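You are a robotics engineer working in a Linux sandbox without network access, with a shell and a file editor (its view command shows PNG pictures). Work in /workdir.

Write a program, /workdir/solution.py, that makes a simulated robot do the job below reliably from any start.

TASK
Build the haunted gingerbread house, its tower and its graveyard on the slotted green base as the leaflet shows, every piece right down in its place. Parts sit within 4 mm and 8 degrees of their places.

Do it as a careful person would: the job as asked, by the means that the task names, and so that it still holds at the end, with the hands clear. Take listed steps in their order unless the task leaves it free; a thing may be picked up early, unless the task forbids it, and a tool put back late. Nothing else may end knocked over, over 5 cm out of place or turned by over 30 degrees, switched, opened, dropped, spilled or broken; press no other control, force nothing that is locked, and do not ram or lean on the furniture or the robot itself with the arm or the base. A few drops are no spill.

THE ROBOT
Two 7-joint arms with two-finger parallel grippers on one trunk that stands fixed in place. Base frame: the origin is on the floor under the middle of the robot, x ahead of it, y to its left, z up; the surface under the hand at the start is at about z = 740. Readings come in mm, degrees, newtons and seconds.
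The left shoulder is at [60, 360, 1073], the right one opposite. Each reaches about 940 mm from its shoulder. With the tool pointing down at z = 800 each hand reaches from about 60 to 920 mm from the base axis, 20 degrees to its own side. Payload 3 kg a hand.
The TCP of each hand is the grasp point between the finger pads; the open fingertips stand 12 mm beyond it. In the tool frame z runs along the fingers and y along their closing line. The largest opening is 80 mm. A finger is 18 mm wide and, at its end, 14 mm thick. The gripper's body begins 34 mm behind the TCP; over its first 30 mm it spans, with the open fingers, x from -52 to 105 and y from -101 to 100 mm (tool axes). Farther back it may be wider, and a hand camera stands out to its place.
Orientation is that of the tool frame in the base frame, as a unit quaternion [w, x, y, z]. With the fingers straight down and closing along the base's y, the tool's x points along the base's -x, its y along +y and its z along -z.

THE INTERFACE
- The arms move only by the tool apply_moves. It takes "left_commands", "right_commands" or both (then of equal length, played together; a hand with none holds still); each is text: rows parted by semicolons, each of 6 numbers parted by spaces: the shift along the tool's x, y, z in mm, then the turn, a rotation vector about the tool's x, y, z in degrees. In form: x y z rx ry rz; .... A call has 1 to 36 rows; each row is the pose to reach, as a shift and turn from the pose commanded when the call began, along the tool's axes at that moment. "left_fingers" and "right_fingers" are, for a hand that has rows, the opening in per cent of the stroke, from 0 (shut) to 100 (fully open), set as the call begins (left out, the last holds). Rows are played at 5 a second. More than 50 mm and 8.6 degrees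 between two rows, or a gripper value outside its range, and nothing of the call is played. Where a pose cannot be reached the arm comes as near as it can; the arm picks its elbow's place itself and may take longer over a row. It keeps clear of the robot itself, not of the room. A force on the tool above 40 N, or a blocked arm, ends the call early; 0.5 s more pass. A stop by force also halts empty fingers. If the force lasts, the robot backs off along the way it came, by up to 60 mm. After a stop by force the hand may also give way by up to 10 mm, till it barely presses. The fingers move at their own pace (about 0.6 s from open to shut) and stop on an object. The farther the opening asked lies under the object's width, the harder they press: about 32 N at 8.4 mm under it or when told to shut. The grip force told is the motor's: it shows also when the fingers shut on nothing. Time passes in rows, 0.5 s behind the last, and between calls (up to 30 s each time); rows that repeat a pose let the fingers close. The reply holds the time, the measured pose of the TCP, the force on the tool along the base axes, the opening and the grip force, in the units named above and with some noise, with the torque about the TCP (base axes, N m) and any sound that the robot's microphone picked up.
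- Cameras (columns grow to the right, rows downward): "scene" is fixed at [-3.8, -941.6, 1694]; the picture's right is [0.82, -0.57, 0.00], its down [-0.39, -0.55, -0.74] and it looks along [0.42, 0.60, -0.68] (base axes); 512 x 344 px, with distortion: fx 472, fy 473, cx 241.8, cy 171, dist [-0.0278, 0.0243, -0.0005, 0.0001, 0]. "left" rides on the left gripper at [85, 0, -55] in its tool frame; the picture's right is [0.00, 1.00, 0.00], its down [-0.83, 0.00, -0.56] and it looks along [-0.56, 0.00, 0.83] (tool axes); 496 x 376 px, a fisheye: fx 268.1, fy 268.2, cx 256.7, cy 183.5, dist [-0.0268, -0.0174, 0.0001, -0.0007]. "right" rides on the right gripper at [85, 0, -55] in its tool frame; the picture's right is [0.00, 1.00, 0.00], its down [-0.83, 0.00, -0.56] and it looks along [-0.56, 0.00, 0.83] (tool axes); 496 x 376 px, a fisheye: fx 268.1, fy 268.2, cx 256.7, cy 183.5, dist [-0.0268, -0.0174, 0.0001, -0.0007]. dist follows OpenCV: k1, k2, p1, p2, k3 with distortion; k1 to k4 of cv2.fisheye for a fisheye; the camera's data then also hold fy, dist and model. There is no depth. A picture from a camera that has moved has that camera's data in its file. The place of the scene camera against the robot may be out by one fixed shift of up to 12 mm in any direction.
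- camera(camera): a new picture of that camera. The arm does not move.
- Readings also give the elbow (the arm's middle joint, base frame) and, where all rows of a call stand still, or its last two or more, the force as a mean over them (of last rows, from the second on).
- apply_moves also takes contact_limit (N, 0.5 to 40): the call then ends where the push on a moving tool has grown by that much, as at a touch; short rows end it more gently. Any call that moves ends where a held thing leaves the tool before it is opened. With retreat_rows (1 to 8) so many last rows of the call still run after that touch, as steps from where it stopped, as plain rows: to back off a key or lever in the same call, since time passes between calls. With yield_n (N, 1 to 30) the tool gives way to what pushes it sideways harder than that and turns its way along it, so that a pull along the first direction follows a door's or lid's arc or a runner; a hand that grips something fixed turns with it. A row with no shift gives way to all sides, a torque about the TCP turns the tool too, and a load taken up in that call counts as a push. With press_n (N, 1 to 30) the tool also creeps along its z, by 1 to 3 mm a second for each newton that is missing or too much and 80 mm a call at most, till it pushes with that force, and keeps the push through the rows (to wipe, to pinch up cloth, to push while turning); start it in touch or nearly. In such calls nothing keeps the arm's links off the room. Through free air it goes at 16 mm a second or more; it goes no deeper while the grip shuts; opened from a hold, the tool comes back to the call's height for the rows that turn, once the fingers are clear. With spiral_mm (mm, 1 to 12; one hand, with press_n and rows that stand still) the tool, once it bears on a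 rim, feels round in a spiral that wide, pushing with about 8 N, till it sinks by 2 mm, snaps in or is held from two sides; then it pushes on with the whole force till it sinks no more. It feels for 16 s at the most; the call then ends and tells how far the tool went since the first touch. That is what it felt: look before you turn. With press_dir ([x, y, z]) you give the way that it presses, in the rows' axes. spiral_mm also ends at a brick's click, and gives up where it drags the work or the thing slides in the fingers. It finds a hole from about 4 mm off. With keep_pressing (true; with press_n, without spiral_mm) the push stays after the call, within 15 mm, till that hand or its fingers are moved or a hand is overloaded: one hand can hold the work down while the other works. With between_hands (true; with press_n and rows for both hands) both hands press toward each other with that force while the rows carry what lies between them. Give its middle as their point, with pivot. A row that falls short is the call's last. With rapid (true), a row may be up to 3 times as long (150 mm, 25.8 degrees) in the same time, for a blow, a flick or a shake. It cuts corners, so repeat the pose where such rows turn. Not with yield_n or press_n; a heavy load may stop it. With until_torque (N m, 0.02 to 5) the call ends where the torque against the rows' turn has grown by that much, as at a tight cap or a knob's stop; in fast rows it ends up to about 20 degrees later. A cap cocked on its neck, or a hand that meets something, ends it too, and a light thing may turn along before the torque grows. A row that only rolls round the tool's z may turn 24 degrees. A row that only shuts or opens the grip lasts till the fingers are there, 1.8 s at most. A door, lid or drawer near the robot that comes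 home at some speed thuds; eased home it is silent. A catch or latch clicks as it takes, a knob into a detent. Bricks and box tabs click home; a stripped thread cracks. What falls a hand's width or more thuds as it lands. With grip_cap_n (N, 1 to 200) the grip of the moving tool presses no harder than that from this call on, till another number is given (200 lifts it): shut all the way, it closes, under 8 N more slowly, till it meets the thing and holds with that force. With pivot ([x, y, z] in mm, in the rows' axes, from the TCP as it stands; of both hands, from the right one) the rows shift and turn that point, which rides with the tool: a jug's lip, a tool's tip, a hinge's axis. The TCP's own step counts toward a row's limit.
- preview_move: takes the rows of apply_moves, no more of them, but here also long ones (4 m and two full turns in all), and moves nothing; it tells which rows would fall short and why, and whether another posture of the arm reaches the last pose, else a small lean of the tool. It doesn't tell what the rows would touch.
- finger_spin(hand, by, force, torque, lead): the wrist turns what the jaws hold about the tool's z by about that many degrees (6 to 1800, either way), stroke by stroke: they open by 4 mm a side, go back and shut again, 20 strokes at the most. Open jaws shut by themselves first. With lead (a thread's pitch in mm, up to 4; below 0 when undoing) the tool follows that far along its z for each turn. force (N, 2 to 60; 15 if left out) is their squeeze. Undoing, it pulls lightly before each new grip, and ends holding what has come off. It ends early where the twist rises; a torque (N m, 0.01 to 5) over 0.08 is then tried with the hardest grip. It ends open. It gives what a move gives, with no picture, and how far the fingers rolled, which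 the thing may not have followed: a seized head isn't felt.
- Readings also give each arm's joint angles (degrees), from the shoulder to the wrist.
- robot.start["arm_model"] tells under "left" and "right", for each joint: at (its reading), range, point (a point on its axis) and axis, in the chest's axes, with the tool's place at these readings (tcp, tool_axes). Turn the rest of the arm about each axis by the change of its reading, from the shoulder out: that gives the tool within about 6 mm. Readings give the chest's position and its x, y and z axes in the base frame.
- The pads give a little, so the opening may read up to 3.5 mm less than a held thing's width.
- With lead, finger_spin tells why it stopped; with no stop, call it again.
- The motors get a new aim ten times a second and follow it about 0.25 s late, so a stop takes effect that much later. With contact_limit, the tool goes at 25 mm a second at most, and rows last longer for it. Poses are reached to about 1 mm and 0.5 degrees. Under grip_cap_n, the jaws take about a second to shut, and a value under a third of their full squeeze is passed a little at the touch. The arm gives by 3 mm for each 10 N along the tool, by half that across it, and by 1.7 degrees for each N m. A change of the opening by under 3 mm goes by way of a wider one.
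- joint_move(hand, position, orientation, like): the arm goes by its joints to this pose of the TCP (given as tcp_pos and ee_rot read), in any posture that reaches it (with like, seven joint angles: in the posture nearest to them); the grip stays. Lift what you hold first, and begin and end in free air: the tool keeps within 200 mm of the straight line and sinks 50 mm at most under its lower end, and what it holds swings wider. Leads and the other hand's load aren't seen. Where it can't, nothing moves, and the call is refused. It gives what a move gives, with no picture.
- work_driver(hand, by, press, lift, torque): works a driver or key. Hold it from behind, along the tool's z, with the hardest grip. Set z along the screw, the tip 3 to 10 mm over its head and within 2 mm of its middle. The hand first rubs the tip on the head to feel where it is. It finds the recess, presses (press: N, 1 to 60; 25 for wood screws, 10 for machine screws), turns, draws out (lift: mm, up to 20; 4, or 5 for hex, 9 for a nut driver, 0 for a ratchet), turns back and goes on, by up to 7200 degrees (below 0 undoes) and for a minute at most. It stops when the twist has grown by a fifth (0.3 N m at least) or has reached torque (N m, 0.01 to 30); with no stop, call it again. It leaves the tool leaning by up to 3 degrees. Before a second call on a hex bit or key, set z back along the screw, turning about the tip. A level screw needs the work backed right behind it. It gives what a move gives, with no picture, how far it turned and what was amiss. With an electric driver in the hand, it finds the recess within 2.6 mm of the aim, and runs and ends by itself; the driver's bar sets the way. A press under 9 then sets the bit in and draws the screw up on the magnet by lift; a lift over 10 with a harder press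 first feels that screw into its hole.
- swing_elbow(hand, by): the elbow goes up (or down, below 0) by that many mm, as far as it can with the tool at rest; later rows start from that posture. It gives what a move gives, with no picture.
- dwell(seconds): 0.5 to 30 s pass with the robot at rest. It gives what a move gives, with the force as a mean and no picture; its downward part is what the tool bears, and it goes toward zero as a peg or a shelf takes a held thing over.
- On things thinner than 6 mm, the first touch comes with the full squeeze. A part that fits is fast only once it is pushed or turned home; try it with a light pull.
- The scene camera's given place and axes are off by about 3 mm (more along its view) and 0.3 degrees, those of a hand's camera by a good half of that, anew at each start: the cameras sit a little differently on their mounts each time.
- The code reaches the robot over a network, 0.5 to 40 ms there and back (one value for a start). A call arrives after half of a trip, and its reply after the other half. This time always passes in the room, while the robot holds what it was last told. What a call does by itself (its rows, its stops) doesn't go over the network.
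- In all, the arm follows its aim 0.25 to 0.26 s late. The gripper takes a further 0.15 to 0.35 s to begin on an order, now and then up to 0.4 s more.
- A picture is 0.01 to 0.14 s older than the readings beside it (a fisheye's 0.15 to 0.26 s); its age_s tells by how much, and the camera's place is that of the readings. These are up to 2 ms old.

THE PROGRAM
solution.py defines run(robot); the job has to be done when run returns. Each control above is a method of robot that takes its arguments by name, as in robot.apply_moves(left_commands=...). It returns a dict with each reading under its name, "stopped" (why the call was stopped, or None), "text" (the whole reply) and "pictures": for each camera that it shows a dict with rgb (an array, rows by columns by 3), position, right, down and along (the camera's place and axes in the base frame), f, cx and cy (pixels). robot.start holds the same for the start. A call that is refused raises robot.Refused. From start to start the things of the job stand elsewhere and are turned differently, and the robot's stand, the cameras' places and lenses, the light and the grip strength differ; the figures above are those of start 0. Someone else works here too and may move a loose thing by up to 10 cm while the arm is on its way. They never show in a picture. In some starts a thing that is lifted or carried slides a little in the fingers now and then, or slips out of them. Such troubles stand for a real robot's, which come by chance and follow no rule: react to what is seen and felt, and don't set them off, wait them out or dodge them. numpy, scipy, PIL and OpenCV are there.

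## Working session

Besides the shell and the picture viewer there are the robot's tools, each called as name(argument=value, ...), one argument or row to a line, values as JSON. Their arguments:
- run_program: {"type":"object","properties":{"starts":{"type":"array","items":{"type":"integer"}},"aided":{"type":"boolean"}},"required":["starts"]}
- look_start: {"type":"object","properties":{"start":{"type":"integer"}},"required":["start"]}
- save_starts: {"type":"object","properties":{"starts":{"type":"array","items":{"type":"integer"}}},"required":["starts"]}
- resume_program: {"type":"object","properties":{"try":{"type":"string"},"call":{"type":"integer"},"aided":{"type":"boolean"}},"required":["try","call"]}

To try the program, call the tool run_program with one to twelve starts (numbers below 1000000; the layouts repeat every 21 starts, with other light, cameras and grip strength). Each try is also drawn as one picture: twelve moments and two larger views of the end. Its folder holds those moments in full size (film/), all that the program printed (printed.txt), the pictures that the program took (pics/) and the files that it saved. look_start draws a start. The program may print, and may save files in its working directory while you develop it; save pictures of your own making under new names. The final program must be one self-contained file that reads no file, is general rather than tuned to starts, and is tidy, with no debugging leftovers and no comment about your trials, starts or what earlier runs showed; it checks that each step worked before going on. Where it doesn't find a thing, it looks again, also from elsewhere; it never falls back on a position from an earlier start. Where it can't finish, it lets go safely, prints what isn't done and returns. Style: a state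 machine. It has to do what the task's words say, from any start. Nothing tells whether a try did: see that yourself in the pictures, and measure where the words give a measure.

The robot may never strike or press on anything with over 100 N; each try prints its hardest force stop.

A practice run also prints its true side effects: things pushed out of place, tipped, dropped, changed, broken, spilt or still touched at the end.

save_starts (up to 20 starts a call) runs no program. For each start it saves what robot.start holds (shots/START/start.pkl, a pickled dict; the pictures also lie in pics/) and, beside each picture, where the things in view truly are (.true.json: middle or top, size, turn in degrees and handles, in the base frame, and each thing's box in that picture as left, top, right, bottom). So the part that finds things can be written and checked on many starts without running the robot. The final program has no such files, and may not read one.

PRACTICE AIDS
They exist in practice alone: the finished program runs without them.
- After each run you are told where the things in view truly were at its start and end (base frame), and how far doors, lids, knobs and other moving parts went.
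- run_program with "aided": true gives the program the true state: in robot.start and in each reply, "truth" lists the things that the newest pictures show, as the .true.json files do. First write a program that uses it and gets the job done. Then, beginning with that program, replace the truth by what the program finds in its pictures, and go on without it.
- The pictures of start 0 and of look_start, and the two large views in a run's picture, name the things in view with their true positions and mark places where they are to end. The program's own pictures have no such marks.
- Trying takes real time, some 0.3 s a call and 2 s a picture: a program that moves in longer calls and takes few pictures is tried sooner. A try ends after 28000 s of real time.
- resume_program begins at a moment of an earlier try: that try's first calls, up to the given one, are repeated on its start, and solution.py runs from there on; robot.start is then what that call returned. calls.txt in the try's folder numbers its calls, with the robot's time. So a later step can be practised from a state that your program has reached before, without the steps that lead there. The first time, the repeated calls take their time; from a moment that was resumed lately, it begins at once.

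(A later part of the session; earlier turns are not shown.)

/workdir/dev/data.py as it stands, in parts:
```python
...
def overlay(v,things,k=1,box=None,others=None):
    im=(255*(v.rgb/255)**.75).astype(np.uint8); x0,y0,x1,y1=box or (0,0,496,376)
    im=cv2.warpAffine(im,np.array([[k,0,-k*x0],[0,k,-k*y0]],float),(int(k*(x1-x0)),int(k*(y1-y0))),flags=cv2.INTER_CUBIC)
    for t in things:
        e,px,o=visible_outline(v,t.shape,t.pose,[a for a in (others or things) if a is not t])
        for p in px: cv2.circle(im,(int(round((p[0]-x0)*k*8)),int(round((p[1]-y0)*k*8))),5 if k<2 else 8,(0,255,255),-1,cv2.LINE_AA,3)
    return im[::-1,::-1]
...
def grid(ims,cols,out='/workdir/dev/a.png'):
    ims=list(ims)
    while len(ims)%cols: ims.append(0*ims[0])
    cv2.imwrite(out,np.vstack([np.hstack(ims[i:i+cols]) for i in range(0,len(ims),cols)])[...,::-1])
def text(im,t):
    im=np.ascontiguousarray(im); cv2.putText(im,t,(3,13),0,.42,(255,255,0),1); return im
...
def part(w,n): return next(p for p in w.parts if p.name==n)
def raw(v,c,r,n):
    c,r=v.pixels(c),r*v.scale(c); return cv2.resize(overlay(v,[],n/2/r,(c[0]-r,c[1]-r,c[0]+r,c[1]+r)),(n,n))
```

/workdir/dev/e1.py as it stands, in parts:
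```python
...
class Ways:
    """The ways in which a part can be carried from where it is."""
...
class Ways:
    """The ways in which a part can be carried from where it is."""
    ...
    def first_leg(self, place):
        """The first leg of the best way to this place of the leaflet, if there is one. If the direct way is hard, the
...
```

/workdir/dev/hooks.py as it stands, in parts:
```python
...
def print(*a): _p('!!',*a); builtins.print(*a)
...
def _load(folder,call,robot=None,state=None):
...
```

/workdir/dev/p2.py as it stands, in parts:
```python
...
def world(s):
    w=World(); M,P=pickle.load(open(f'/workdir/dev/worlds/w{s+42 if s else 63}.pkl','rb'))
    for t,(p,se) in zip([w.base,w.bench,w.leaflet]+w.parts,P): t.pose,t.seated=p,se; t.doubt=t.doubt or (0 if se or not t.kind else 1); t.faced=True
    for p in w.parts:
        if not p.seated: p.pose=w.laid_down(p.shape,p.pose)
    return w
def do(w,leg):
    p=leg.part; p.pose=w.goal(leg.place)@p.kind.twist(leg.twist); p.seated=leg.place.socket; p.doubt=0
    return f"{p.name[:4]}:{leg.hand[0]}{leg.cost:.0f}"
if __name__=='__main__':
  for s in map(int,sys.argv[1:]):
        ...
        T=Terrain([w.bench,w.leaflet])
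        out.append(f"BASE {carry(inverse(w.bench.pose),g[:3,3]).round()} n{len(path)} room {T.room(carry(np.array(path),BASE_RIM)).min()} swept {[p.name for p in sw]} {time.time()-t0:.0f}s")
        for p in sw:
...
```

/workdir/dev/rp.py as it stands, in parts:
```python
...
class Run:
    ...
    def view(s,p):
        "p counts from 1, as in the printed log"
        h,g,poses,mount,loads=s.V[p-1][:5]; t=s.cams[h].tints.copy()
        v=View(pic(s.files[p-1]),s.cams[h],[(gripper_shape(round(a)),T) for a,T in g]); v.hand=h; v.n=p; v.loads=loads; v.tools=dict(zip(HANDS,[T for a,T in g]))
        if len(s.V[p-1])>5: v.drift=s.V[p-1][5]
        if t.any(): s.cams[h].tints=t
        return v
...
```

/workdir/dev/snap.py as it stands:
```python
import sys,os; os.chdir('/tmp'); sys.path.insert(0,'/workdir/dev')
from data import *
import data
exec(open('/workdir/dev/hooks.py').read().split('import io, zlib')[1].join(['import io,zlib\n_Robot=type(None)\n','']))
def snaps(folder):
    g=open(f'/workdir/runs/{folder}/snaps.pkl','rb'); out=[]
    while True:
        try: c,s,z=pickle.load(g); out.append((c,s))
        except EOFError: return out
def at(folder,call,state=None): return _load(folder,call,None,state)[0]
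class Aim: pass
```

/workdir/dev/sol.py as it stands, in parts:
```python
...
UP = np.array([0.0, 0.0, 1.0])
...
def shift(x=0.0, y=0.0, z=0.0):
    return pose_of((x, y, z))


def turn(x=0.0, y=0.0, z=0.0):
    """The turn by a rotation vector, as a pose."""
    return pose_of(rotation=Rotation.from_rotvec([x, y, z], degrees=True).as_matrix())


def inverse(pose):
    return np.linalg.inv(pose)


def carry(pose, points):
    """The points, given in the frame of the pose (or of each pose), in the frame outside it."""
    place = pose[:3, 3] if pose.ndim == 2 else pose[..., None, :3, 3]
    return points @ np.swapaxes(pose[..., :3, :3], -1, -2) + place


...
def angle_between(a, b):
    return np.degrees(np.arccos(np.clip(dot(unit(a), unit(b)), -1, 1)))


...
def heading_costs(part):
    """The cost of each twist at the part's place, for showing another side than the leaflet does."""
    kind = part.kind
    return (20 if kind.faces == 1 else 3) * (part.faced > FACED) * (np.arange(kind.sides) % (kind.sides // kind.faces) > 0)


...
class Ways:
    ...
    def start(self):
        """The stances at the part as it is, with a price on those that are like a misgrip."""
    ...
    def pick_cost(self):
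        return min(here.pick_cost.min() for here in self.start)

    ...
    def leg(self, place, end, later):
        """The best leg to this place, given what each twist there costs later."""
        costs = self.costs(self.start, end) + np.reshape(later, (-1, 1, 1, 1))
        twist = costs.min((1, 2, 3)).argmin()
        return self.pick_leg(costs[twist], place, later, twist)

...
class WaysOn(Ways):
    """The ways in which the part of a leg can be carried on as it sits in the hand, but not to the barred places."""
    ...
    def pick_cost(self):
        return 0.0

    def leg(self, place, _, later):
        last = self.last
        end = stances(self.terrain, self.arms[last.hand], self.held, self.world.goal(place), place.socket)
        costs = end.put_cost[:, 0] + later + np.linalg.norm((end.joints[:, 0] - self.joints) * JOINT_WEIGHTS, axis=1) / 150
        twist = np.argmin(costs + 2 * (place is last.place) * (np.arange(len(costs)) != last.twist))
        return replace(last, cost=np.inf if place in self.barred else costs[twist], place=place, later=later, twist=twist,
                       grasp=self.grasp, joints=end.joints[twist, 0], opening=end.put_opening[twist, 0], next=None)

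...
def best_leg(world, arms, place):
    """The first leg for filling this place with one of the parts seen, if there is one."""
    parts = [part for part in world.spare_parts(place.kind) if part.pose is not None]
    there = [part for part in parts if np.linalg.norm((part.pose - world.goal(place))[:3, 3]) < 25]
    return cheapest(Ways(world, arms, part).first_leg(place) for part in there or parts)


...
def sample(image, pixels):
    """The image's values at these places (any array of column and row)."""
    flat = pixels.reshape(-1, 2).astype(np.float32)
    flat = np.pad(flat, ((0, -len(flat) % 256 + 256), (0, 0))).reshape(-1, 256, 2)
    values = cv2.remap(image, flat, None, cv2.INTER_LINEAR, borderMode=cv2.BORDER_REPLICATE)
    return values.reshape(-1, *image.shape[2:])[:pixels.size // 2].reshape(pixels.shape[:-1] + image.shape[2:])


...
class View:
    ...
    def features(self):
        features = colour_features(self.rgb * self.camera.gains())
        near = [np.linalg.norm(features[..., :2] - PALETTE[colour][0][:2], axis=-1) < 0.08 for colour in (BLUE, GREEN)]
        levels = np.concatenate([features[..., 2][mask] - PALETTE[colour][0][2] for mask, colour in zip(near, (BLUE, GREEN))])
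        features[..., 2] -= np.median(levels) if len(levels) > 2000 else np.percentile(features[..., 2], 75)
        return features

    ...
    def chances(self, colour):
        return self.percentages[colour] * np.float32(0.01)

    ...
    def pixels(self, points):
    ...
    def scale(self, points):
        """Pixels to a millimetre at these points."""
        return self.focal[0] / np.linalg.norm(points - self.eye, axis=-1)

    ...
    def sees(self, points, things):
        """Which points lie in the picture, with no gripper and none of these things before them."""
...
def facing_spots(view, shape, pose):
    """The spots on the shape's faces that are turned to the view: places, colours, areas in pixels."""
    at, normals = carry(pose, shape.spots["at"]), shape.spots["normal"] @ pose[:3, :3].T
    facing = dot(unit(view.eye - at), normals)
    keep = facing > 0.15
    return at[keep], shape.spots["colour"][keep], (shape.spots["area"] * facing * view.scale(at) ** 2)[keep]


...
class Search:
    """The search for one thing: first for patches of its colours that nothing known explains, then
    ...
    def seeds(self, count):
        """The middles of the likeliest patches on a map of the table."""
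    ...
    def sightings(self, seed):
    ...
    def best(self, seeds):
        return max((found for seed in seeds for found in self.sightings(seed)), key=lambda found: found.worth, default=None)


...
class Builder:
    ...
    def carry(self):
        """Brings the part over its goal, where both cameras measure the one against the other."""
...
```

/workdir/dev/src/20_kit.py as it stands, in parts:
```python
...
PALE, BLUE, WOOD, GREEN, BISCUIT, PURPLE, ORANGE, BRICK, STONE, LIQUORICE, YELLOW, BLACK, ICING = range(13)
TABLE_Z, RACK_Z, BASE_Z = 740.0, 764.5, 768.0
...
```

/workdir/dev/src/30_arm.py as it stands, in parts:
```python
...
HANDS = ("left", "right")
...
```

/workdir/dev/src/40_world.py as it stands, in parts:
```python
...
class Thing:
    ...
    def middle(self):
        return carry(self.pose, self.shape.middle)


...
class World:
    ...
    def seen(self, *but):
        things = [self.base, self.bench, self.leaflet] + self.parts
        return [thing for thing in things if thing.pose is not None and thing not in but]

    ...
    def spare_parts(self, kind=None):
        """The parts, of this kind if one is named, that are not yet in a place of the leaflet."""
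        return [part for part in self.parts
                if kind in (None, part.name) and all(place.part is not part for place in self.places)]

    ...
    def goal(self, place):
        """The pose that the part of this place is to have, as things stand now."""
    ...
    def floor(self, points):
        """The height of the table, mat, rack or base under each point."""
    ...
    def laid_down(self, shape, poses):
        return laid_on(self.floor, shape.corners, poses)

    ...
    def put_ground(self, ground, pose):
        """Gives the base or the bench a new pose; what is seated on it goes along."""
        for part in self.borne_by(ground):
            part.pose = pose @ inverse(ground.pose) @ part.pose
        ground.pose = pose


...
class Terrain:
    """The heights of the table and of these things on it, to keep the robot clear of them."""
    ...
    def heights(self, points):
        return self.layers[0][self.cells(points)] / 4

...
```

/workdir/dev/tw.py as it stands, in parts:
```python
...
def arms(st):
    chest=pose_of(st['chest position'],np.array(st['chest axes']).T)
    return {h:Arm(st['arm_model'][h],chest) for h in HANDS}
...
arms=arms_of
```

```bash
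cd /workdir/dev; export OMP_NUM_THREADS=1; cat > mc.py <<'E'
from p2 import *
class Fake:
    def __init__(s,w,A): s.world,s.arms,s.loads,s.j=w,A,{h:None for h in HANDS},{h:A[h].home for h in HANDS}
    def joints(s,h): return s.j[h]
def chain(w,A,pl):
    out=[]; b=Fake(w,A)
    for n in range(4):
        l=best_leg(w,A,pl)
        if l is None:
            p=w.spare_parts(pl.kind)[0]; return out+['**NONE pick %.1f'%Ways(w,A,p).pick_cost()]
        out.append(f"{l.hand[0]}{l.cost:.0f}")
        for m in range(4):
            if l.place.on!='air': break
            b.loads[l.hand]=l.part,inverse(l.grasp); b.j[l.hand]=l.joints
            l=WaysOn(b,l,[]).first_leg(pl)
            if l is None: return out+['**NOMEET']
            if l.next:
                l.part.pose=w.goal(l.place); l.part.stopovers+=1
                a=angle_between(l.grasp[:3,2],l.next.grasp[:3,2])
                out.append(f"air{carry(inverse(w.bench.pose),l.part.middle).round().astype(int).tolist()}a{a:.0f}".replace(' ','')); l=l.next
            else: out.append(f"{l.hand[0]}{l.cost:.0f}")
        do(w,l)
        if l.place is pl and heading_costs(l.part)[l.twist]<10: pl.part=l.part; return out
        out[-1]+='>'+l.place.on; l.part.stopovers+=1
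    return out+['**LOOP']
def staged_world(s,k):
    w=world(s); A=arms(start(s))
    if s in(3,16,19): w.put_ground(w.base,w.bench.pose@shift(0,min(-15,700-w.bench.pose[0,3]),BASE_Z-RACK_Z))
    for pl in w.places[:k]:
        p=w.spare_parts(pl.kind)[0]; p.pose=w.goal(pl); p.seated=True; p.doubt=0; pl.part=p
    return w,A
if __name__=='__main__':
  for seed in range(int(sys.argv[1]),int(sys.argv[2])):
    rng=np.random.default_rng(seed); s=int(rng.integers(21)); k=seed%17 if len(sys.argv)<4 else int(rng.choice(eval(sys.argv[3])))
    w,A=staged_world(s,k); pl=w.places[k]; p=w.spare_parts(pl.kind)[0]; t0=time.time()
    for q in w.spare_parts(pl.kind)[1:]: q.pose=None
    T=Terrain(w.seen(p)); a,b=p.middle,w.goal(pl)[:3,3]
    rests=p.kind.rests[1:] if p.kind.peg else p.kind.rests
    for _ in range(3000):
        tilt=rng.choice(rests); m=a+rng.uniform()*(b-a)+rng.normal(0,40,3)
        pose=w.laid_down(p.shape,shift(*m)@turn(z=rng.uniform(0,360))@turn(x=tilt)@shift(*-p.shape.middle))
        pts=carry(pose,p.shape.skin); f=w.floor(pts)
        if np.ptp(f)==0 and (pts[:,2]-T.heights(pts)).min()>-0.5: break
    p.pose,p.seated,p.doubt,p.faced=pose,False,1,(rng.uniform()<.5)*1.0
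    print(seed,'L',s,p.name,tilt,carry(inverse(w.bench.pose),p.middle).round().astype(int),*chain(w,A,pl),f'{time.time()-t0:.0f}s',flush=True)
E
(timeout 560 python mc.py 0 34 > mc1.out 2>&1 &); timeout 560 python mc.py 34 68 > mc2.out 2>&1; sleep 5; cat mc1.out mc2.out | sort -k4,5 | cut -c1-170
```

```text
42 L 1 chimney 180 [97 -7 21] l7 air[-260,-100,140]a130 r0 3s
59 L 16 chimney 180 [-22  84   4] **NONE pick inf 1s
8 L 15 chimney 180 [165 126   5] r7 air[260,-100,140]a140 l1 3s
25 L 10 chimney 84 [ 510 -141  -15] r4 1s
20 L 18 door gable 90 [-235   57    3] l11 air[-190,-20,140]a90 r0 6s
3 L 17 door gable 90 [-233   -3    3] l10 air[-190,-20,140]a90 r0 7s
37 L 3 door gable 90 [-234  -18    3] l10 air[-190,-100,140]a90 r0 7s
54 L 6 door gable 90 [-225  -39    4] l11 air[-190,-20,140]a90 r0 5s
15 L 19 fence 90 [-252  -13    3] l11 air[-260,-100,90]a100 r1 8s
16 L 11 fence 90 [-203  -78    3] r12 air[-260,-100,90]a100 l1 5s
32 L 18 fence 90 [-209  -39    3] r12 air[-260,-20,90]a100 l1 6s
33 L 18 fence 90 [-231  -86    3] l10 2s
49 L 0 fence 90 [-220   33    3] l11 air[260,-100,90]a100 r1 10s
50 L 16 fence 90 [-206  -69    3] l11 air[260,-100,90]a90 r1 5s
66 L 19 fence 90 [-237  -27    3] l11 air[-260,-100,90]a100 r1 5s
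67 L 16 fence 90 [ 20 -94   7] r13>bench l1 3s
10 L 16 ghost 98 [ 352 -196  -12] r8 air[260,-20,210]a104 l1 18s
27 L 0 ghost 98 [305  58   0] r7 air[260,-100,90]a103 l1 17s
44 L 14 ghost 98 [-114  -14   16] l11 air[190,-100,140]a151 r2 20s
61 L 8 ghost 98 [165 219 -12] **NONE pick inf 2s
12 L 12 gravestone 90 [-40  90   7] r18 air[-260,-100,90]a100 l4 11s
13 L 18 gravestone 90 [102  25   7] r25 air[-260,-100,90]a90 l11>bench r5 16s
14 L 3 gravestone 90 [115 -95   7] **NONE pick inf 1s
29 L 19 gravestone 90 [119 -95   7] r13 4s
30 L 2 gravestone 90 [188 -32   4] l16 air[260,-100,140]a95 r4 10s
31 L 11 gravestone 90 [336 -83   4] l11 air[260,-100,90]a99 r1 9s
46 L 10 gravestone 90 [ 11 -42   7] **NONE pick inf 1s
47 L 2 gravestone 90 [ 72 -40   7] r20 air[260,-100,90]a99 l10>bench r5 18s
48 L 2 gravestone 90 [182 -57   4] l11>bench r1 5s
63 L 9 gravestone 90 [ 86 -76   7] r17 air[190,-100,90]a170 l1 9s
64 L 10 gravestone 90 [ 131 -130   -9] r16 air[-260,-20,90]a95 l4 10s
65 L 3 gravestone 90 [268 -64   4] r17 air[-260,-100,140]a90 air[-260,-20,210]a136 r1 12s
43 L 10 pumpkin 145 [ 253 -206   -9] l8 air[260,-100,140]a120 r3 20s
9 L 8 pumpkin 145 [  17 -179   -9] l10 air[260,-100,140]a128 r3 17s
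26 L 18 pumpkin 58 [ -8 -29  18] **NONE pick inf 2s
60 L 3 pumpkin 58 [-103 -129   18] l18 air[-260,-100,140]a101 air[-260,-100,140]a120 l3 21s
21 L 6 roof 90 [243 100  33] r8 air[-190,-100,90]a90 l1 2s
38 L 5 roof 90 [86 24 49] r8 air[-190,-100,90]a90 l1 3s
4 L 15 roof 90 [448  71  21] r2 1s
55 L 20 roof 90 [335 116  33] r8 air[260,-100,90]a107 l0 2s
0 L 17 side wall 90 [-47  15   7] r8 5s
1 L 9 side wall 90 [-107   39    7] l10 air[0,-100,90]a90 r0 10s
17 L 15 side wall 90 [-58  52   7] r8 4s
18 L 18 side wall 90 [-56  67   7] r10 air[0,-20,90]a100 l1 8s
34 L 1 side wall 90 [-31  41   7] r8 5s
35 L 2 side wall 90 [-58 -30   7] r9 air[-190,-100,90]a90 l1 11s
51 L 8 side wall 90 [-91 -39   7] l9 air[0,-20,90]a90 r0 10s
52 L 20 side wall 90 [-80  43   7] l14 air[-260,-100,140]a129 r1 8s
23 L 0 slim drum 180 [295 -12  25] r6 air[260,-100,140]a133 l1 22s
40 L 11 slim drum 180 [ 13 -47  28] r6 air[-260,-100,140]a133 l1 25s
57 L 1 slim drum 180 [ 99 119  12] r7 air[-260,-100,140]a133 l1 23s
6 L 9 slim drum 90 [ 50 -63  20] l11 air[190,-100,90]a90 r1 23s
24 L 8 spire 116 [231  70   1] r6 air[260,-20,140]a133 l0 15s
41 L 13 spire 116 [  99 -103    1] l8 air[260,-100,140]a128 r1 14s
58 L 10 spire 31 [275  72  15] r1 2s
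7 L 19 spire 31 [337 -63  28] r1 2s
11 L 2 tree 90 [-278   54    3] l11>bench l0 5s
28 L 13 tree 90 [-220   75    4] l9 air[-260,-100,90]a90 r0 7s
45 L 19 tree 90 [-243   58    3] l12 air[260,-100,90]a90 r5>bench l0 9s
62 L 9 tree 90 [-244   64    3] l13 air[-260,-100,90]a110 r5>bench l0 9s
22 L 16 wide drum 180 [69 86 18] r7 air[-260,-100,90]a121 l1 21s
39 L 20 wide drum 180 [167  90  18] r9 air[-260,-100,140]a128 l5>bench r0 30s
5 L 14 wide drum 180 [ 86 -40  34] l6 air[260,-20,140]a133 r1 22s
56 L 7 wide drum 90 [271 -45  20] l2 2s
19 L 12 window gable 90 [-90  52   7] **NONE pick inf 1s
2 L 17 window gable 90 [-232   59    3] **NONE pick inf 1s
36 L 8 window gable 90 [-254   60    3] **NONE pick inf 1s
53 L 15 window gable 90 [67 24  7] r11 air[190,-20,90]a90 l1 4s
```

```bash
cd /workdir/runs; for d in 019_start85 019_start86 019_start89 019_start91; do echo == $d; awk '/DROP/{n=1} n&&/search|DROP|SKIP|\] find/{print}' $d/dbg.txt | sed 's/, /,/g; s/^ *//' | cut -c1-110 | awk '/DROP/{k=0} k++<7'; done; cd ../dev; python -c "
from snap import *
for f in ('019_start85','019_start86','019_start89','019_start91','020_start88','020_start100','016_start72'):
    try: print(f,[c for c,s in snaps(f) if s=='FIND'])
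    except Exception as e: print(f,e)"
```

```text
== 019_start85
DROP at [520.0,-74.0,804.0]
search gravestone p38 True ([541.5,-59.4,775.0],88,False) e0.69 n166 w0.72 
search gravestone p39 True ([544.6,-60.1,775.1],82,False) e0.69 n345 w0.84 
[334s c160 p39 cpu4.7] find
SKIP gravestone
DROP at [553.0,246.0,829.0]
search side wall p63 False None e0.14 n541 w0.35 
[537s c253 p63 cpu3.4] find
search side wall p73 True ([547.2,233.5,770.0],89,False) e0.70 n1688 w0.84 
search side wall p74 True ([547.4,233.3,770.3],89,False) e0.75 n2091 w0.91 
DROP at [573.0,96.0,839.0]
DROP at [508.0,149.0,839.0]
search fence p87 True ([509.7,149.4,768.1],0,True) e0.78 n296 w0.87 
search fence p88 True ([509.7,149.0,767.9],0,True) e0.73 n598 w0.84 
[756s c369 p88 cpu6.5] find
DROP at [637.0,220.0,840.0]
search tree p96 True ([632.3,207.3,765.9],63,False) e0.76 n518 w0.85 
search tree p97 True ([632.2,207.8,765.9],63,False) e0.76 n1050 w0.90 
[851s c420 p97 cpu9.8] find
SKIP tree
== 019_start86
DROP at [536.0,-326.0,816.0]
search gravestone p38 False None e0.33 n121 w0.43 
[314s c158 p38 cpu2.8] find
search gravestone p48 True ([550.3,-305.9,774.1],0,False) e0.38 n329 w0.53 
search gravestone p49 True ([546.5,-305.6,774.0],0,False) e0.63 n449 w0.60 
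DROP at [624.0,103.0,828.0]
search side wall p57 True ([419.5,240.3,754.4],15,False) e0.36 n462 w0.49 
search side wall p58 False None e0.17 n837 w0.31 
search side wall p58 False None e0.23 n583 w0.45 
[486s c244 p58 cpu6.0] find
search side wall p68 True ([628.4,108.5,775.4],30,False) e0.68 n2012 w0.78 
search side wall p69 True ([628.5,108.6,775.3],30,False) e0.71 n2482 w0.83 
DROP at [619.0,65.0,846.0]
search door gable p77 False None e0.23 n365 w0.41 
[664s c325 p77 cpu2.5] find
search door gable p87 True ([619.6,173.4,768.3],90,False) e0.67 n1829 w0.81 
search side wall p87 True ([612.2,76.8,806.4],143,False) e0.41 n1805 w0.52 
search door gable p88 True ([619.9,173.4,768.2],90,False) e0.73 n2657 w0.85 
search side wall p89 True ([612.9,113.4,768.7],47,False) e0.36 n2094 w0.50 
DROP at [566.0,75.0,856.0]
search fence p114 True ([417.0,-48.6,775.4],75,False) e0.67 n481 w0.87 
search fence p115 False None e0.17 n457 w0.25 
search fence p115 True ([557.4,46.9,768.1],0,True) e0.72 n459 w0.88 
search fence p116 True ([556.6,46.8,768.4],0,True) e0.69 n866 w0.83 
[969s c462 p116 cpu10.9] find
DROP at [693.0,67.0,896.0]
== 019_start89
DROP at [537.0,-116.0,808.0]
search gravestone p39 True ([583.2,-97.9,764.6],87,False) e0.60 n159 w0.54 
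search gravestone p40 True ([607.5,-100.3,777.3],123,False) e0.44 n295 w0.54 
search gravestone p41 False None e0.31 n305 w0.41 
search gravestone p41 True ([588.9,-100.4,765.8],92,False) e0.38 n341 w0.48 
search gravestone p42 False None e0.28 n534 w0.37 
search gravestone p42 False None e0.42 n81 w0.41 
DROP at [590.0,293.0,950.0]
search side wall p77 True ([601.0,288.4,768.4],90,False) e0.71 n643 w0.79 
search side wall p78 False None e0.28 n1580 w0.27 
search side wall p78 False None e0.12 n256 w0.29 
[638s c292 p78 cpu8.9] find
search side wall p88 True ([601.0,289.3,769.1],90,False) e0.69 n1376 w0.79 
search side wall p89 True ([601.1,289.2,768.9],90,False) e0.76 n1918 w0.89 
DROP at [636.0,172.0,843.0]
search door gable p97 True ([649.2,153.1,772.2],90,False) e0.60 n910 w0.70 
search door gable p98 False None e0.27 n1827 w0.35 
search door gable p98 False None e0.30 n1706 w0.42 
[808s c377 p98 cpu8.8] find
search door gable p108 True ([648.5,152.6,775.2],93,False) e0.52 n2228 w0.65 
search door gable p109 True ([649.0,152.5,774.5],92,False) e0.51 n2743 w0.69 
DROP at [586.0,360.0,816.0]
search fence p166 True ([528.5,272.8,796.6],120,False) e0.45 n851 w0.66 
search fence p167 True ([531.9,269.4,774.0],0,False) e0.52 n453 w0.77 
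search fence p168 True ([544.5,273.3,813.7],64,False) e0.48 n1719 w0.58 
search fence p169 True ([557.7,296.5,769.2],91,False) e0.43 n491 w0.47 
search fence p170 True ([584.9,311.9,787.6],29,False) e0.32 n1286 w0.52 
[1498s c709 p170 cpu17.5] find
DROP at [685.0,288.0,847.0]
search tree p190 True ([723.1,304.6,776.9],79,False) e0.81 n573 w0.87 
search tree p191 True ([723.4,304.7,776.9],79,False) e0.76 n1137 w0.89 
[1673s c803 p191 cpu7.0] find
== 019_start91
DROP at [576.0,-72.0,805.0]
search gravestone p59 False None e0.34 n32 w0.26 
[461s c229 p59 cpu3.0] find
search gravestone p69 True ([885.8,-51.1,752.6],84,False) e0.50 n296 w0.71 
search gravestone p70 False None e0.19 n71 w0.28 
search gravestone p70 True ([888.7,233.1,749.4],72,False) e0.37 n284 w0.55 
search gravestone p71 True ([908.7,220.2,754.8],94,False) e0.35 n257 w0.54 
DROP at [668.0,247.0,1172.0]
search side wall p110 False None e0.23 n216 w0.34 
[896s c410 p110 cpu3.9] find
search side wall p120 True ([758.6,87.3,756.5],90,False) e0.53 n1113 w0.55 
search side wall p121 False None e0.25 n1569 w0.37 
search side wall p121 False None e0.28 n1379 w0.33 
search side wall p131 False None e0.18 n591 w0.34 
DROP at [590.0,151.0,873.0]
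search door gable p139 False None e0.24 n385 w0.37 
[1130s c523 p139 cpu2.9] find
search door gable p149 True ([602.5,118.9,771.8],89,False) e0.73 n2126 w0.81 
search side wall p149 False None e0.34 n1104 w0.40 
search door gable p150 True ([602.7,118.8,771.9],90,False) e0.70 n2766 w0.84 
search side wall p160 True ([758.8,87.1,756.4],89,False) e0.51 n1045 w0.54 
DROP at [638.0,361.0,978.0]
search fence p184 True ([463.4,60.4,766.7],87,False) e0.54 n229 w0.67 
search fence p185 True ([462.3,33.7,755.2],12,False) e0.64 n852 w0.74 
search fence p186 True ([462.1,16.8,766.5],45,False) e0.54 n1079 w0.57 
search fence p187 False None e0.44 n1313 w0.43 
search fence p187 True ([452.6,-166.1,743.8],89,False) e0.35 n146 w0.51 
search fence p188 True ([439.7,-166.1,761.1],60,False) e0.32 n692 w0.45 
DROP at [682.0,298.0,830.0]
019_start85 [150, 245, 358, 411]
019_start86 [151, 235, 319, 448]
019_start89 [146, 281, 366, 425, 490, 514, 545, 576, 688, 794]
019_start91 [66, 222, 403, 516, 675]
020_start88 [302, 369, 383, 404, 425, 442, 461, 587, 660]
020_start100 [892]
016_start72 [Errno 2] No such file or directory: '/workdir/runs/016_start72/snaps.pkl'
```

```bash
cd /workdir/dev; export OMP_NUM_THREADS=1; cat > cases.py <<'E'
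from rp import *
# run, part, pictures, rough place
CASES=[('019_start85','gravestone',[37,38,39],(544,-60,775)),('019_start85','side wall',[62,63],(547,233,770)),('019_start85','tree',[95,96,97],(632,207,770)),
('019_start86','gravestone',[37,38],(546,-305,780)),('019_start86','side wall',[56,57,58],(628,108,785)),('019_start86','door gable',[76,77],(620,150,775)),
('019_start89','gravestone',[38,39,40,41,42],(588,-100,775)),('019_start89','side wall',[76,77,78],(601,288,770)),('019_start89','door gable',[96,97,98],(649,153,775)),
('019_start89','fence',[165,166,167,168,169,170],(540,280,785)),('019_start89','tree',[189,190,191],(715,300,777)),
('019_start91','gravestone',[58,59],(576,-72,780)),('019_start91','side wall',[109,110],(758,87,760)),('019_start91','door gable',[138,139],(602,119,775)),
('019_start91','fence',[183,184,185,186],(462,30,765))]
if __name__=='__main__':
    ims=[]; R={}
    for n,(f,name,ps,at) in enumerate(CASES):
        r=R.setdefault(f,Run(f))
        for p in ps[:2]: ims.append(text(raw(r.view(p),np.array(at,float),85,230),f'{n} {name} {p}'))
    grid(ims,6)
E
python cases.py
```

```text
(no output)
```

View /workdir/dev/a.png

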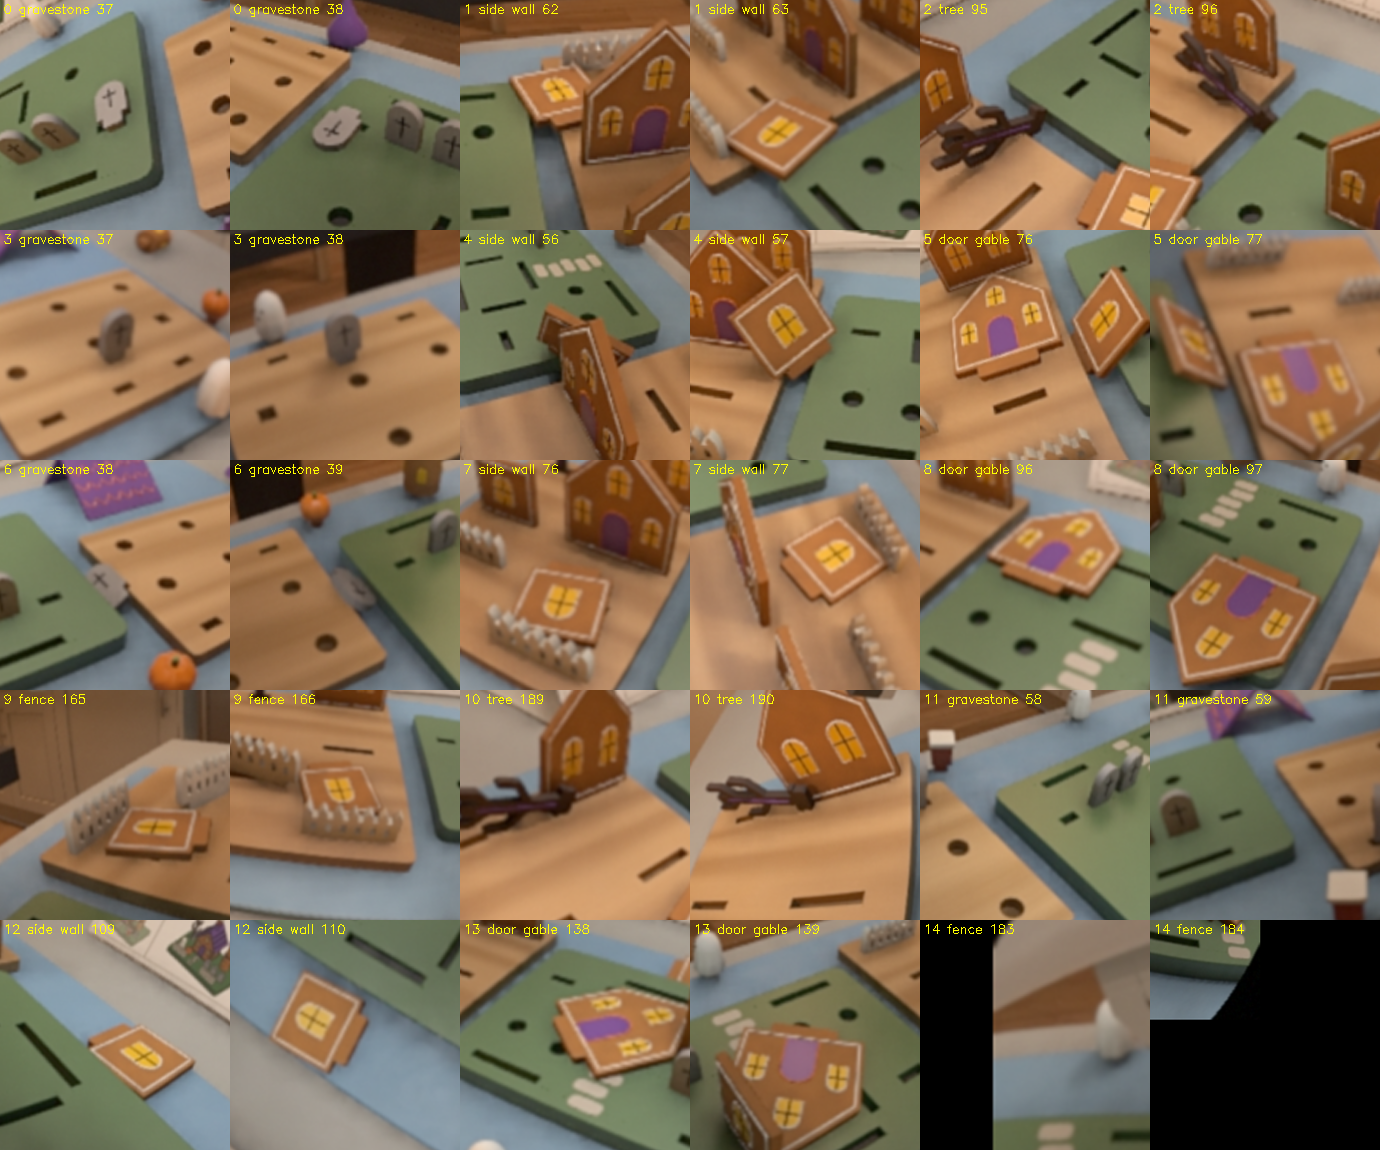

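```bash
cd /workdir/dev; export OMP_NUM_THREADS=1; cat > fb.py <<'E'
from cases import *
import snap
def setup(n):
    f,name,ps,at=CASES[n]; r=Run(f)
    c=max(c for c,s in snap.snaps(f) if s=='FIND' and snap._load(f,c,None,s)[2][1]<ps[0])
    b=snap.at(f,c,'FIND'); V=[r.view(p) for p in ps]
    return b,b.leg.part,V,np.array(at,float)
if __name__=='__main__':
    ims=[]
    for n in map(int,sys.argv[2:]):
        b,part,V,at=setup(n); w=b.world; part.pose=None; part.seated=False; part.fallen=True; k=int(sys.argv[1]); t=time.time()
        S=Search(V[:k],w,part); seeds=S.seeds(3); F=sorted([s for seed in seeds for s in S.sightings(seed)],key=lambda s:-s.worth)
        print(n,part.name,'seeds off',[int(np.linalg.norm((s-at)[:2])) for s in seeds],f'{time.time()-t:.0f}s')
        for s in F[:3]: print('     ',s.lie.name[:4],carry(s.pose,part.shape.middle).round(),'tilt %.0f face %.0f'%(angle_between(s.pose[:3,2],UP),angle_between(s.pose[:3,1],UP)),'w%.2f e%.2f fill%.2f ar%.2f n%.0f'%(s.worth,s.verdict.edges,s.fill,s.verdict.around,s.verdict.seen))
        if F:
            part.pose=F[0].pose
            for v in V[:2]:
                c,r=v.pixels(at),85*v.scale(at); ims.append(text(cv2.resize(overlay(v,[part],115/r,(c[0]-r,c[1]-r,c[0]+r,c[1]+r),w.seen()),(230,230)),f'{n} w{F[0].worth:.2f}'))
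    grid(ims,6)
E
timeout 560 python fb.py 2 0 1 2 3 4 5 6 7 8 9 10 12 13
```

```text
0 gravestone seeds off [10, 318, 141] 3s
      LOOS [557. -58. 772.] tilt 90 face 1 w0.98 e0.89 fill0.88 ar0.00 n185
      PROP [557. -58. 772.] tilt 90 face 1 w0.93 e0.89 fill0.88 ar0.00 n185
      PROP [557. -58. 772.] tilt 90 face 179 w0.92 e0.89 fill0.84 ar0.00 n185
1 side wall seeds off [183, 211, 24] 3s
      LOOS [522. 237. 770.] tilt 89 face 3 w0.48 e0.40 fill0.45 ar0.14 n494
      LOOS [528. 231. 773.] tilt 90 face 3 w0.47 e0.43 fill0.29 ar0.10 n590
      LOOS [528. 230. 773.] tilt 92 face 5 w0.39 e0.29 fill0.43 ar0.10 n557
2 tree seeds off [49, 738, 20] 3s
      PROP [633. 243. 784.] tilt 64 face 90 w0.67 e0.75 fill0.19 ar0.09 n520
      PROP [633. 243. 784.] tilt 64 face 90 w0.67 e0.75 fill0.19 ar0.09 n520
      PROP [631. 244. 782.] tilt 66 face 70 w0.43 e0.51 fill0.24 ar0.15 n389
3 gravestone seeds off [146, 123, 265] 2s
      PROP [451. -58. 762.] tilt 55 face 73 w0.50 e0.44 fill0.85 ar0.00 n111
      PROP [450. -69. 764.] tilt 32 face 108 w0.44 e0.34 fill0.91 ar0.00 n110
      PROP [453. -65. 754.] tilt 95 face 85 w0.42 e0.35 fill0.81 ar0.00 n106
4 side wall seeds off [279, 301, 252] 2s
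      LOOS [414. 238. 774.] tilt 0 face 90 w0.39 e0.25 fill0.63 ar0.13 n355
      LOOS [425. 243. 774.] tilt 0 face 90 w0.39 e0.30 fill0.58 ar0.21 n358
      LOOS [406. 238. 774.] tilt 0 face 90 w0.38 e0.24 fill0.59 ar0.14 n472
5 door gable seeds off [226, 191, 277] 2s
      PROP [413.  70. 780.] tilt 131 face 46 w0.39 e0.23 fill0.87 ar0.19 n364
      LOOS [383.  82. 744.] tilt 90 face 0 w0.37 e0.18 fill0.89 ar0.27 n342
      LOOS [383.  86. 744.] tilt 90 face 0 w0.37 e0.18 fill0.89 ar0.28 n342
6 gravestone seeds off [2, 222, 26] 2s
      PROP [596. -97. 764.] tilt 98 face 146 w0.69 e0.69 fill0.76 ar0.00 n147
      PROP [596. -97. 764.] tilt 99 face 146 w0.69 e0.68 fill0.75 ar0.00 n147
      PROP [596. -97. 764.] tilt 99 face 34 w0.67 e0.68 fill0.69 ar0.00 n150
7 side wall seeds off [31, 345, 224] 3s
      PROP [578. 282. 768.] tilt 90 face 179 w0.78 e0.72 fill0.51 ar0.03 n632
      PROP [578. 282. 768.] tilt 90 face 179 w0.78 e0.72 fill0.51 ar0.03 n632
      LOOS [578. 282. 769.] tilt 90 face 1 w0.78 e0.71 fill0.35 ar0.03 n632
8 door gable seeds off [263, 397, 34] 2s
      PROP [696. 153. 772.] tilt 90 face 0 w0.64 e0.57 fill0.41 ar0.00 n869
      LOOS [383. 375. 745.] tilt 90 face 2 w0.36 e0.18 fill0.90 ar0.31 n325
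      PROP [396. 409. 780.] tilt 60 face 31 w0.36 e0.23 fill0.79 ar0.16 n304
9 fence seeds off [69, 431, 394] 3s
      PROP [437. 667. 778.] tilt 73 face 78 w0.48 e0.44 fill0.85 ar0.00 n96
      PROP [584. 338. 791.] tilt 63 face 138 w0.43 e0.33 fill0.52 ar0.00 n496
      PROP [428. 682. 777.] tilt 76 face 110 w0.43 e0.32 fill0.83 ar0.00 n130
10 tree seeds off [74, 28, 367] 4s
      PROP [728. 344. 785.] tilt 80 face 90 w0.66 e0.72 fill0.19 ar0.07 n632
      PROP [725. 331. 788.] tilt 113 face 41 w0.43 e0.51 fill0.33 ar0.28 n490
      PROP [721. 345. 791.] tilt 105 face 54 w0.41 e0.45 fill0.33 ar0.21 n555
12 side wall seeds off [451, 423, 37] 2s
      LOOS [356. 180. 774.] tilt 0 face 90 w0.35 e0.25 fill0.82 ar0.28 n165
      LOOS [364. 182. 774.] tilt 0 face 90 w0.34 e0.22 fill0.78 ar0.27 n204
      PROP [370. 185. 777.] tilt 103 face 123 w0.32 e0.28 fill0.78 ar0.33 n206
13 door gable seeds off [261, 282, 333] 2s
      LOOS [361. -93. 745.] tilt 92 face 2 w0.39 e0.23 fill0.83 ar0.26 n269
      LOOS [372. -92. 745.] tilt 89 face 1 w0.36 e0.21 fill0.82 ar0.28 n271
      PROP [456. -85. 786.] tilt 89 face 95 w0.31 e0.19 fill0.69 ar0.13 n336
```

View /workdir/dev/a.png

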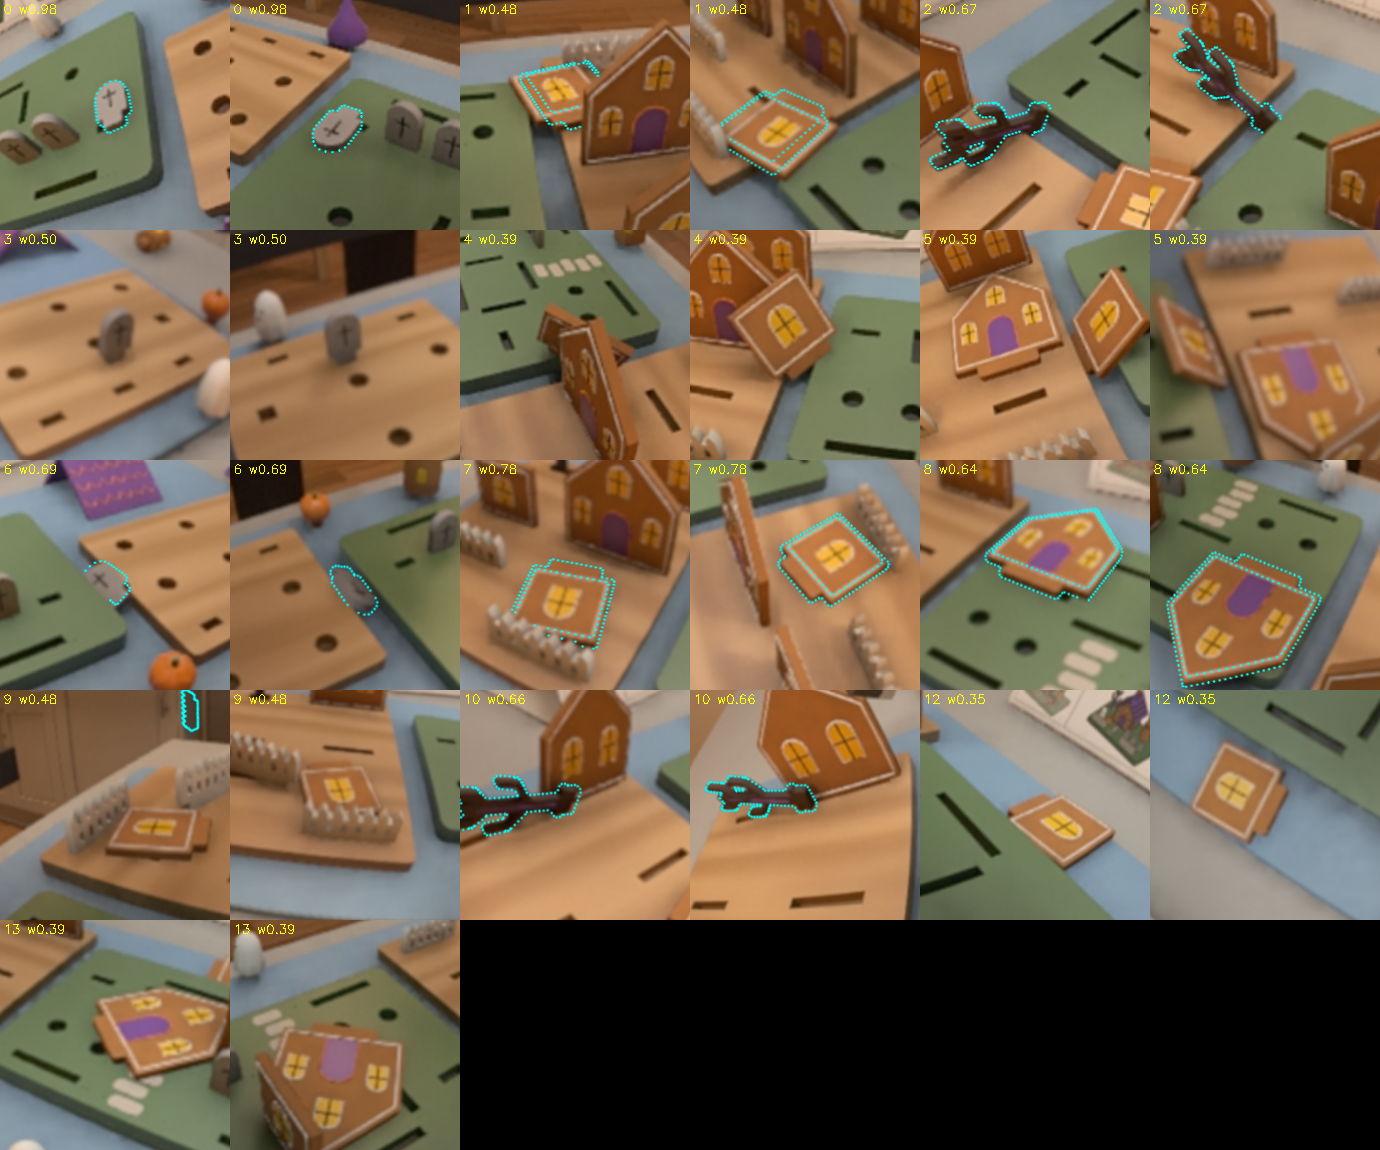

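```bash
cd /workdir/dev; export OMP_NUM_THREADS=1; cat > fb2.py <<'E'
from fb import *
N='PALE BLUE WOOD GREEN BISC PURP ORAN BRIC STON LIQU YELL BLAC ICIN'.split()
for n in (0,1,2,3,4,5,7,8,9,10,12,13):
    b,part,V,at=setup(n); w=b.world; part.pose=None; part.seated=False; part.fallen=True
    S=Search(V[:2],w,part); f=S.best([at+d for d in ((0,0,0),(25,0,0),(-25,0,0))]); part.pose=f.pose
    print(n,part.name,part.middle.round(),'tilt %.0f face %.0f w%.2f'%(angle_between(f.pose[:3,2],UP),angle_between(f.pose[:3,1],UP),f.worth))
    for v in V[:2]:
        at_,c,a=facing_spots(v,part.shape,part.pose); m=v.sees(at_,w.seen(part)); px=v.pixels(at_[m])
        if not m.any(): continue
        F=sample(v.features(),px); C=np.array([sample(v.chances(k),px).mean() for k in range(13)])
        print('     q25',np.percentile(F,25,0).round(2),'med',np.median(F,0).round(2),'q75',np.percentile(F,75,0).round(2),{N[k]:round(float(C[k]),2) for k in np.argsort(-C)[:4]})
E
timeout 560 python fb2.py
```

```text
0 gravestone [557. -58. 772.] tilt 90 face 1 w0.98
     q25 [ 0.1  -0.17 -0.3 ] med [ 0.12 -0.11  0.15] q75 [ 0.13 -0.1   0.21] {'PALE': 0.85, 'STON': 0.85, 'ICIN': 0.64, 'BLAC': 0.21}
     q25 [ 0.13 -0.22 -0.57] med [ 0.15 -0.12  0.19] q75 [ 0.16 -0.11  0.29] {'PALE': 0.9, 'STON': 0.9, 'ICIN': 0.65, 'BLAC': 0.28}
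1 side wall [521. 230. 773.] tilt 90 face 3 w0.52
     q25 [ 0.45 -0.47 -0.01] med [ 0.57 -0.44  0.06] q75 [ 0.67 -0.35  0.28] {'ICIN': 0.57, 'BISC': 0.48, 'ORAN': 0.36, 'WOOD': 0.31}
     q25 [ 0.49 -0.46 -0.17] med [ 0.58 -0.42 -0.1 ] q75 [ 0.71 -0.37  0.07] {'BISC': 0.49, 'ICIN': 0.48, 'WOOD': 0.4, 'ORAN': 0.32}
2 tree [633. 243. 784.] tilt 64 face 90 w0.66
     q25 [ 0.4  -0.33 -1.46] med [ 0.53 -0.25 -1.2 ] q75 [ 0.63 -0.17 -0.83] {'ICIN': 0.63, 'BLAC': 0.57, 'LIQU': 0.42, 'PALE': 0.16}
     q25 [ 0.42 -0.35 -1.28] med [ 0.52 -0.26 -1.05] q75 [ 0.59 -0.16 -0.84] {'ICIN': 0.7, 'BLAC': 0.63, 'LIQU': 0.36, 'BISC': 0.18}
3 gravestone [ 546. -305.  787.] tilt 0 face 90 w0.67
     q25 [ 0.32 -0.31 -0.84] med [ 0.39 -0.27 -0.7 ] q75 [ 0.43 -0.22 -0.42] {'PALE': 0.45, 'STON': 0.45, 'WOOD': 0.43, 'BLAC': 0.26}
     q25 [ 0.21 -0.22 -0.68] med [ 0.27 -0.2  -0.51] q75 [ 0.29 -0.15 -0.3 ] {'PALE': 0.88, 'STON': 0.88, 'BLAC': 0.2, 'WOOD': 0.06}
4 side wall [630. 120. 796.] tilt 30 face 113 w0.69
     q25 [ 0.45 -0.47 -1.15] med [ 0.6  -0.43 -0.91] q75 [ 0.72 -0.37 -0.67] {'ICIN': 0.57, 'BISC': 0.44, 'BLAC': 0.41, 'WOOD': 0.34}
     q25 [ 0.53 -0.48 -0.41] med [ 0.65 -0.46 -0.35] q75 [ 0.72 -0.38 -0.15] {'BISC': 0.68, 'ICIN': 0.58, 'ORAN': 0.38, 'BRIC': 0.36}
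5 door gable [667. 172. 768.] tilt 90 face 0 w0.70
     q25 [ 0.49 -0.47 -0.06] med [ 0.64 -0.44 -0.02] q75 [ 0.69 -0.3   0.05] {'BISC': 0.5, 'ORAN': 0.41, 'ICIN': 0.39, 'BLAC': 0.25}
     q25 [ 0.5  -0.45 -0.1 ] med [ 0.6  -0.41 -0.03] q75 [ 0.71 -0.31  0.08] {'BISC': 0.47, 'ICIN': 0.38, 'ORAN': 0.37, 'WOOD': 0.31}
7 side wall [576. 287. 768.] tilt 90 face 0 w0.51
     q25 [ 0.51 -0.47 -0.28] med [ 0.61 -0.42 -0.23] q75 [ 0.73 -0.36 -0.07] {'BISC': 0.61, 'ICIN': 0.46, 'ORAN': 0.36, 'WOOD': 0.31}
     q25 [ 0.47 -0.47 -0.17] med [ 0.59 -0.43 -0.1 ] q75 [ 0.7  -0.36  0.02] {'BISC': 0.54, 'ICIN': 0.47, 'WOOD': 0.38, 'ORAN': 0.34}
8 door gable [698. 153. 776.] tilt 88 face 176 w0.44
     q25 [ 0.42 -0.45 -0.15] med [ 0.53 -0.39 -0.06] q75 [ 0.67 -0.22  0.11] {'BISC': 0.43, 'ICIN': 0.4, 'WOOD': 0.27, 'ORAN': 0.26}
     q25 [ 0.47 -0.47 -0.27] med [ 0.61 -0.44 -0.19] q75 [ 0.71 -0.32 -0.04] {'BISC': 0.55, 'ICIN': 0.38, 'ORAN': 0.34, 'BRIC': 0.28}
9 fence [530. 243. 797.] tilt 119 face 31 w0.92
     q25 [ 0.21 -0.21  0.29] med [ 0.22 -0.2   0.32] q75 [ 0.23 -0.2   0.33] {'PALE': 0.89, 'STON': 0.89, 'ICIN': 0.14, 'WOOD': 0.08}
     q25 [-0.07 -0.37 -0.32] med [ 0.43 -0.34 -0.2 ] q75 [ 0.49 -0.14 -0.07] {'WOOD': 0.46, 'BLAC': 0.24, 'BLUE': 0.21, 'ICIN': 0.15}
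10 tree [727. 335. 787.] tilt 98 face 51 w0.49
     q25 [ 0.55 -0.3  -1.56] med [ 0.64 -0.13 -1.38] q75 [ 0.7  -0.02 -1.23] {'ICIN': 0.76, 'BLAC': 0.61, 'LIQU': 0.49, 'PURP': 0.26}
     q25 [ 0.37 -0.23 -1.12] med [ 0.46 -0.2  -1.04] q75 [ 0.56 -0.15 -0.93] {'BLAC': 0.59, 'LIQU': 0.56, 'ICIN': 0.3, 'PALE': 0.24}
12 side wall [757.  61. 757.] tilt 90 face 3 w0.23
     q25 [ 0.41 -0.46  0.08] med [ 0.53 -0.41  0.15] q75 [ 0.66 -0.31  0.33] {'ICIN': 0.45, 'BISC': 0.41, 'WOOD': 0.35, 'ORAN': 0.31}
     q25 [ 0.36 -0.46 -0.06] med [ 0.46 -0.41 -0.02] q75 [ 0.67 -0.25  0.2 ] {'BISC': 0.42, 'ICIN': 0.41, 'ORAN': 0.29, 'BLAC': 0.28}
13 door gable [638.  88. 772.] tilt 90 face 1 w0.74
     q25 [ 0.47 -0.46 -0.15] med [ 0.59 -0.42 -0.09] q75 [ 0.68 -0.31 -0.01] {'BISC': 0.5, 'ICIN': 0.48, 'ORAN': 0.32, 'WOOD': 0.27}
     q25 [ 0.5  -0.46  0.01] med [ 0.61 -0.44  0.06] q75 [ 0.72 -0.33  0.26] {'BISC': 0.45, 'ORAN': 0.43, 'ICIN': 0.38, 'WOOD': 0.26}
```

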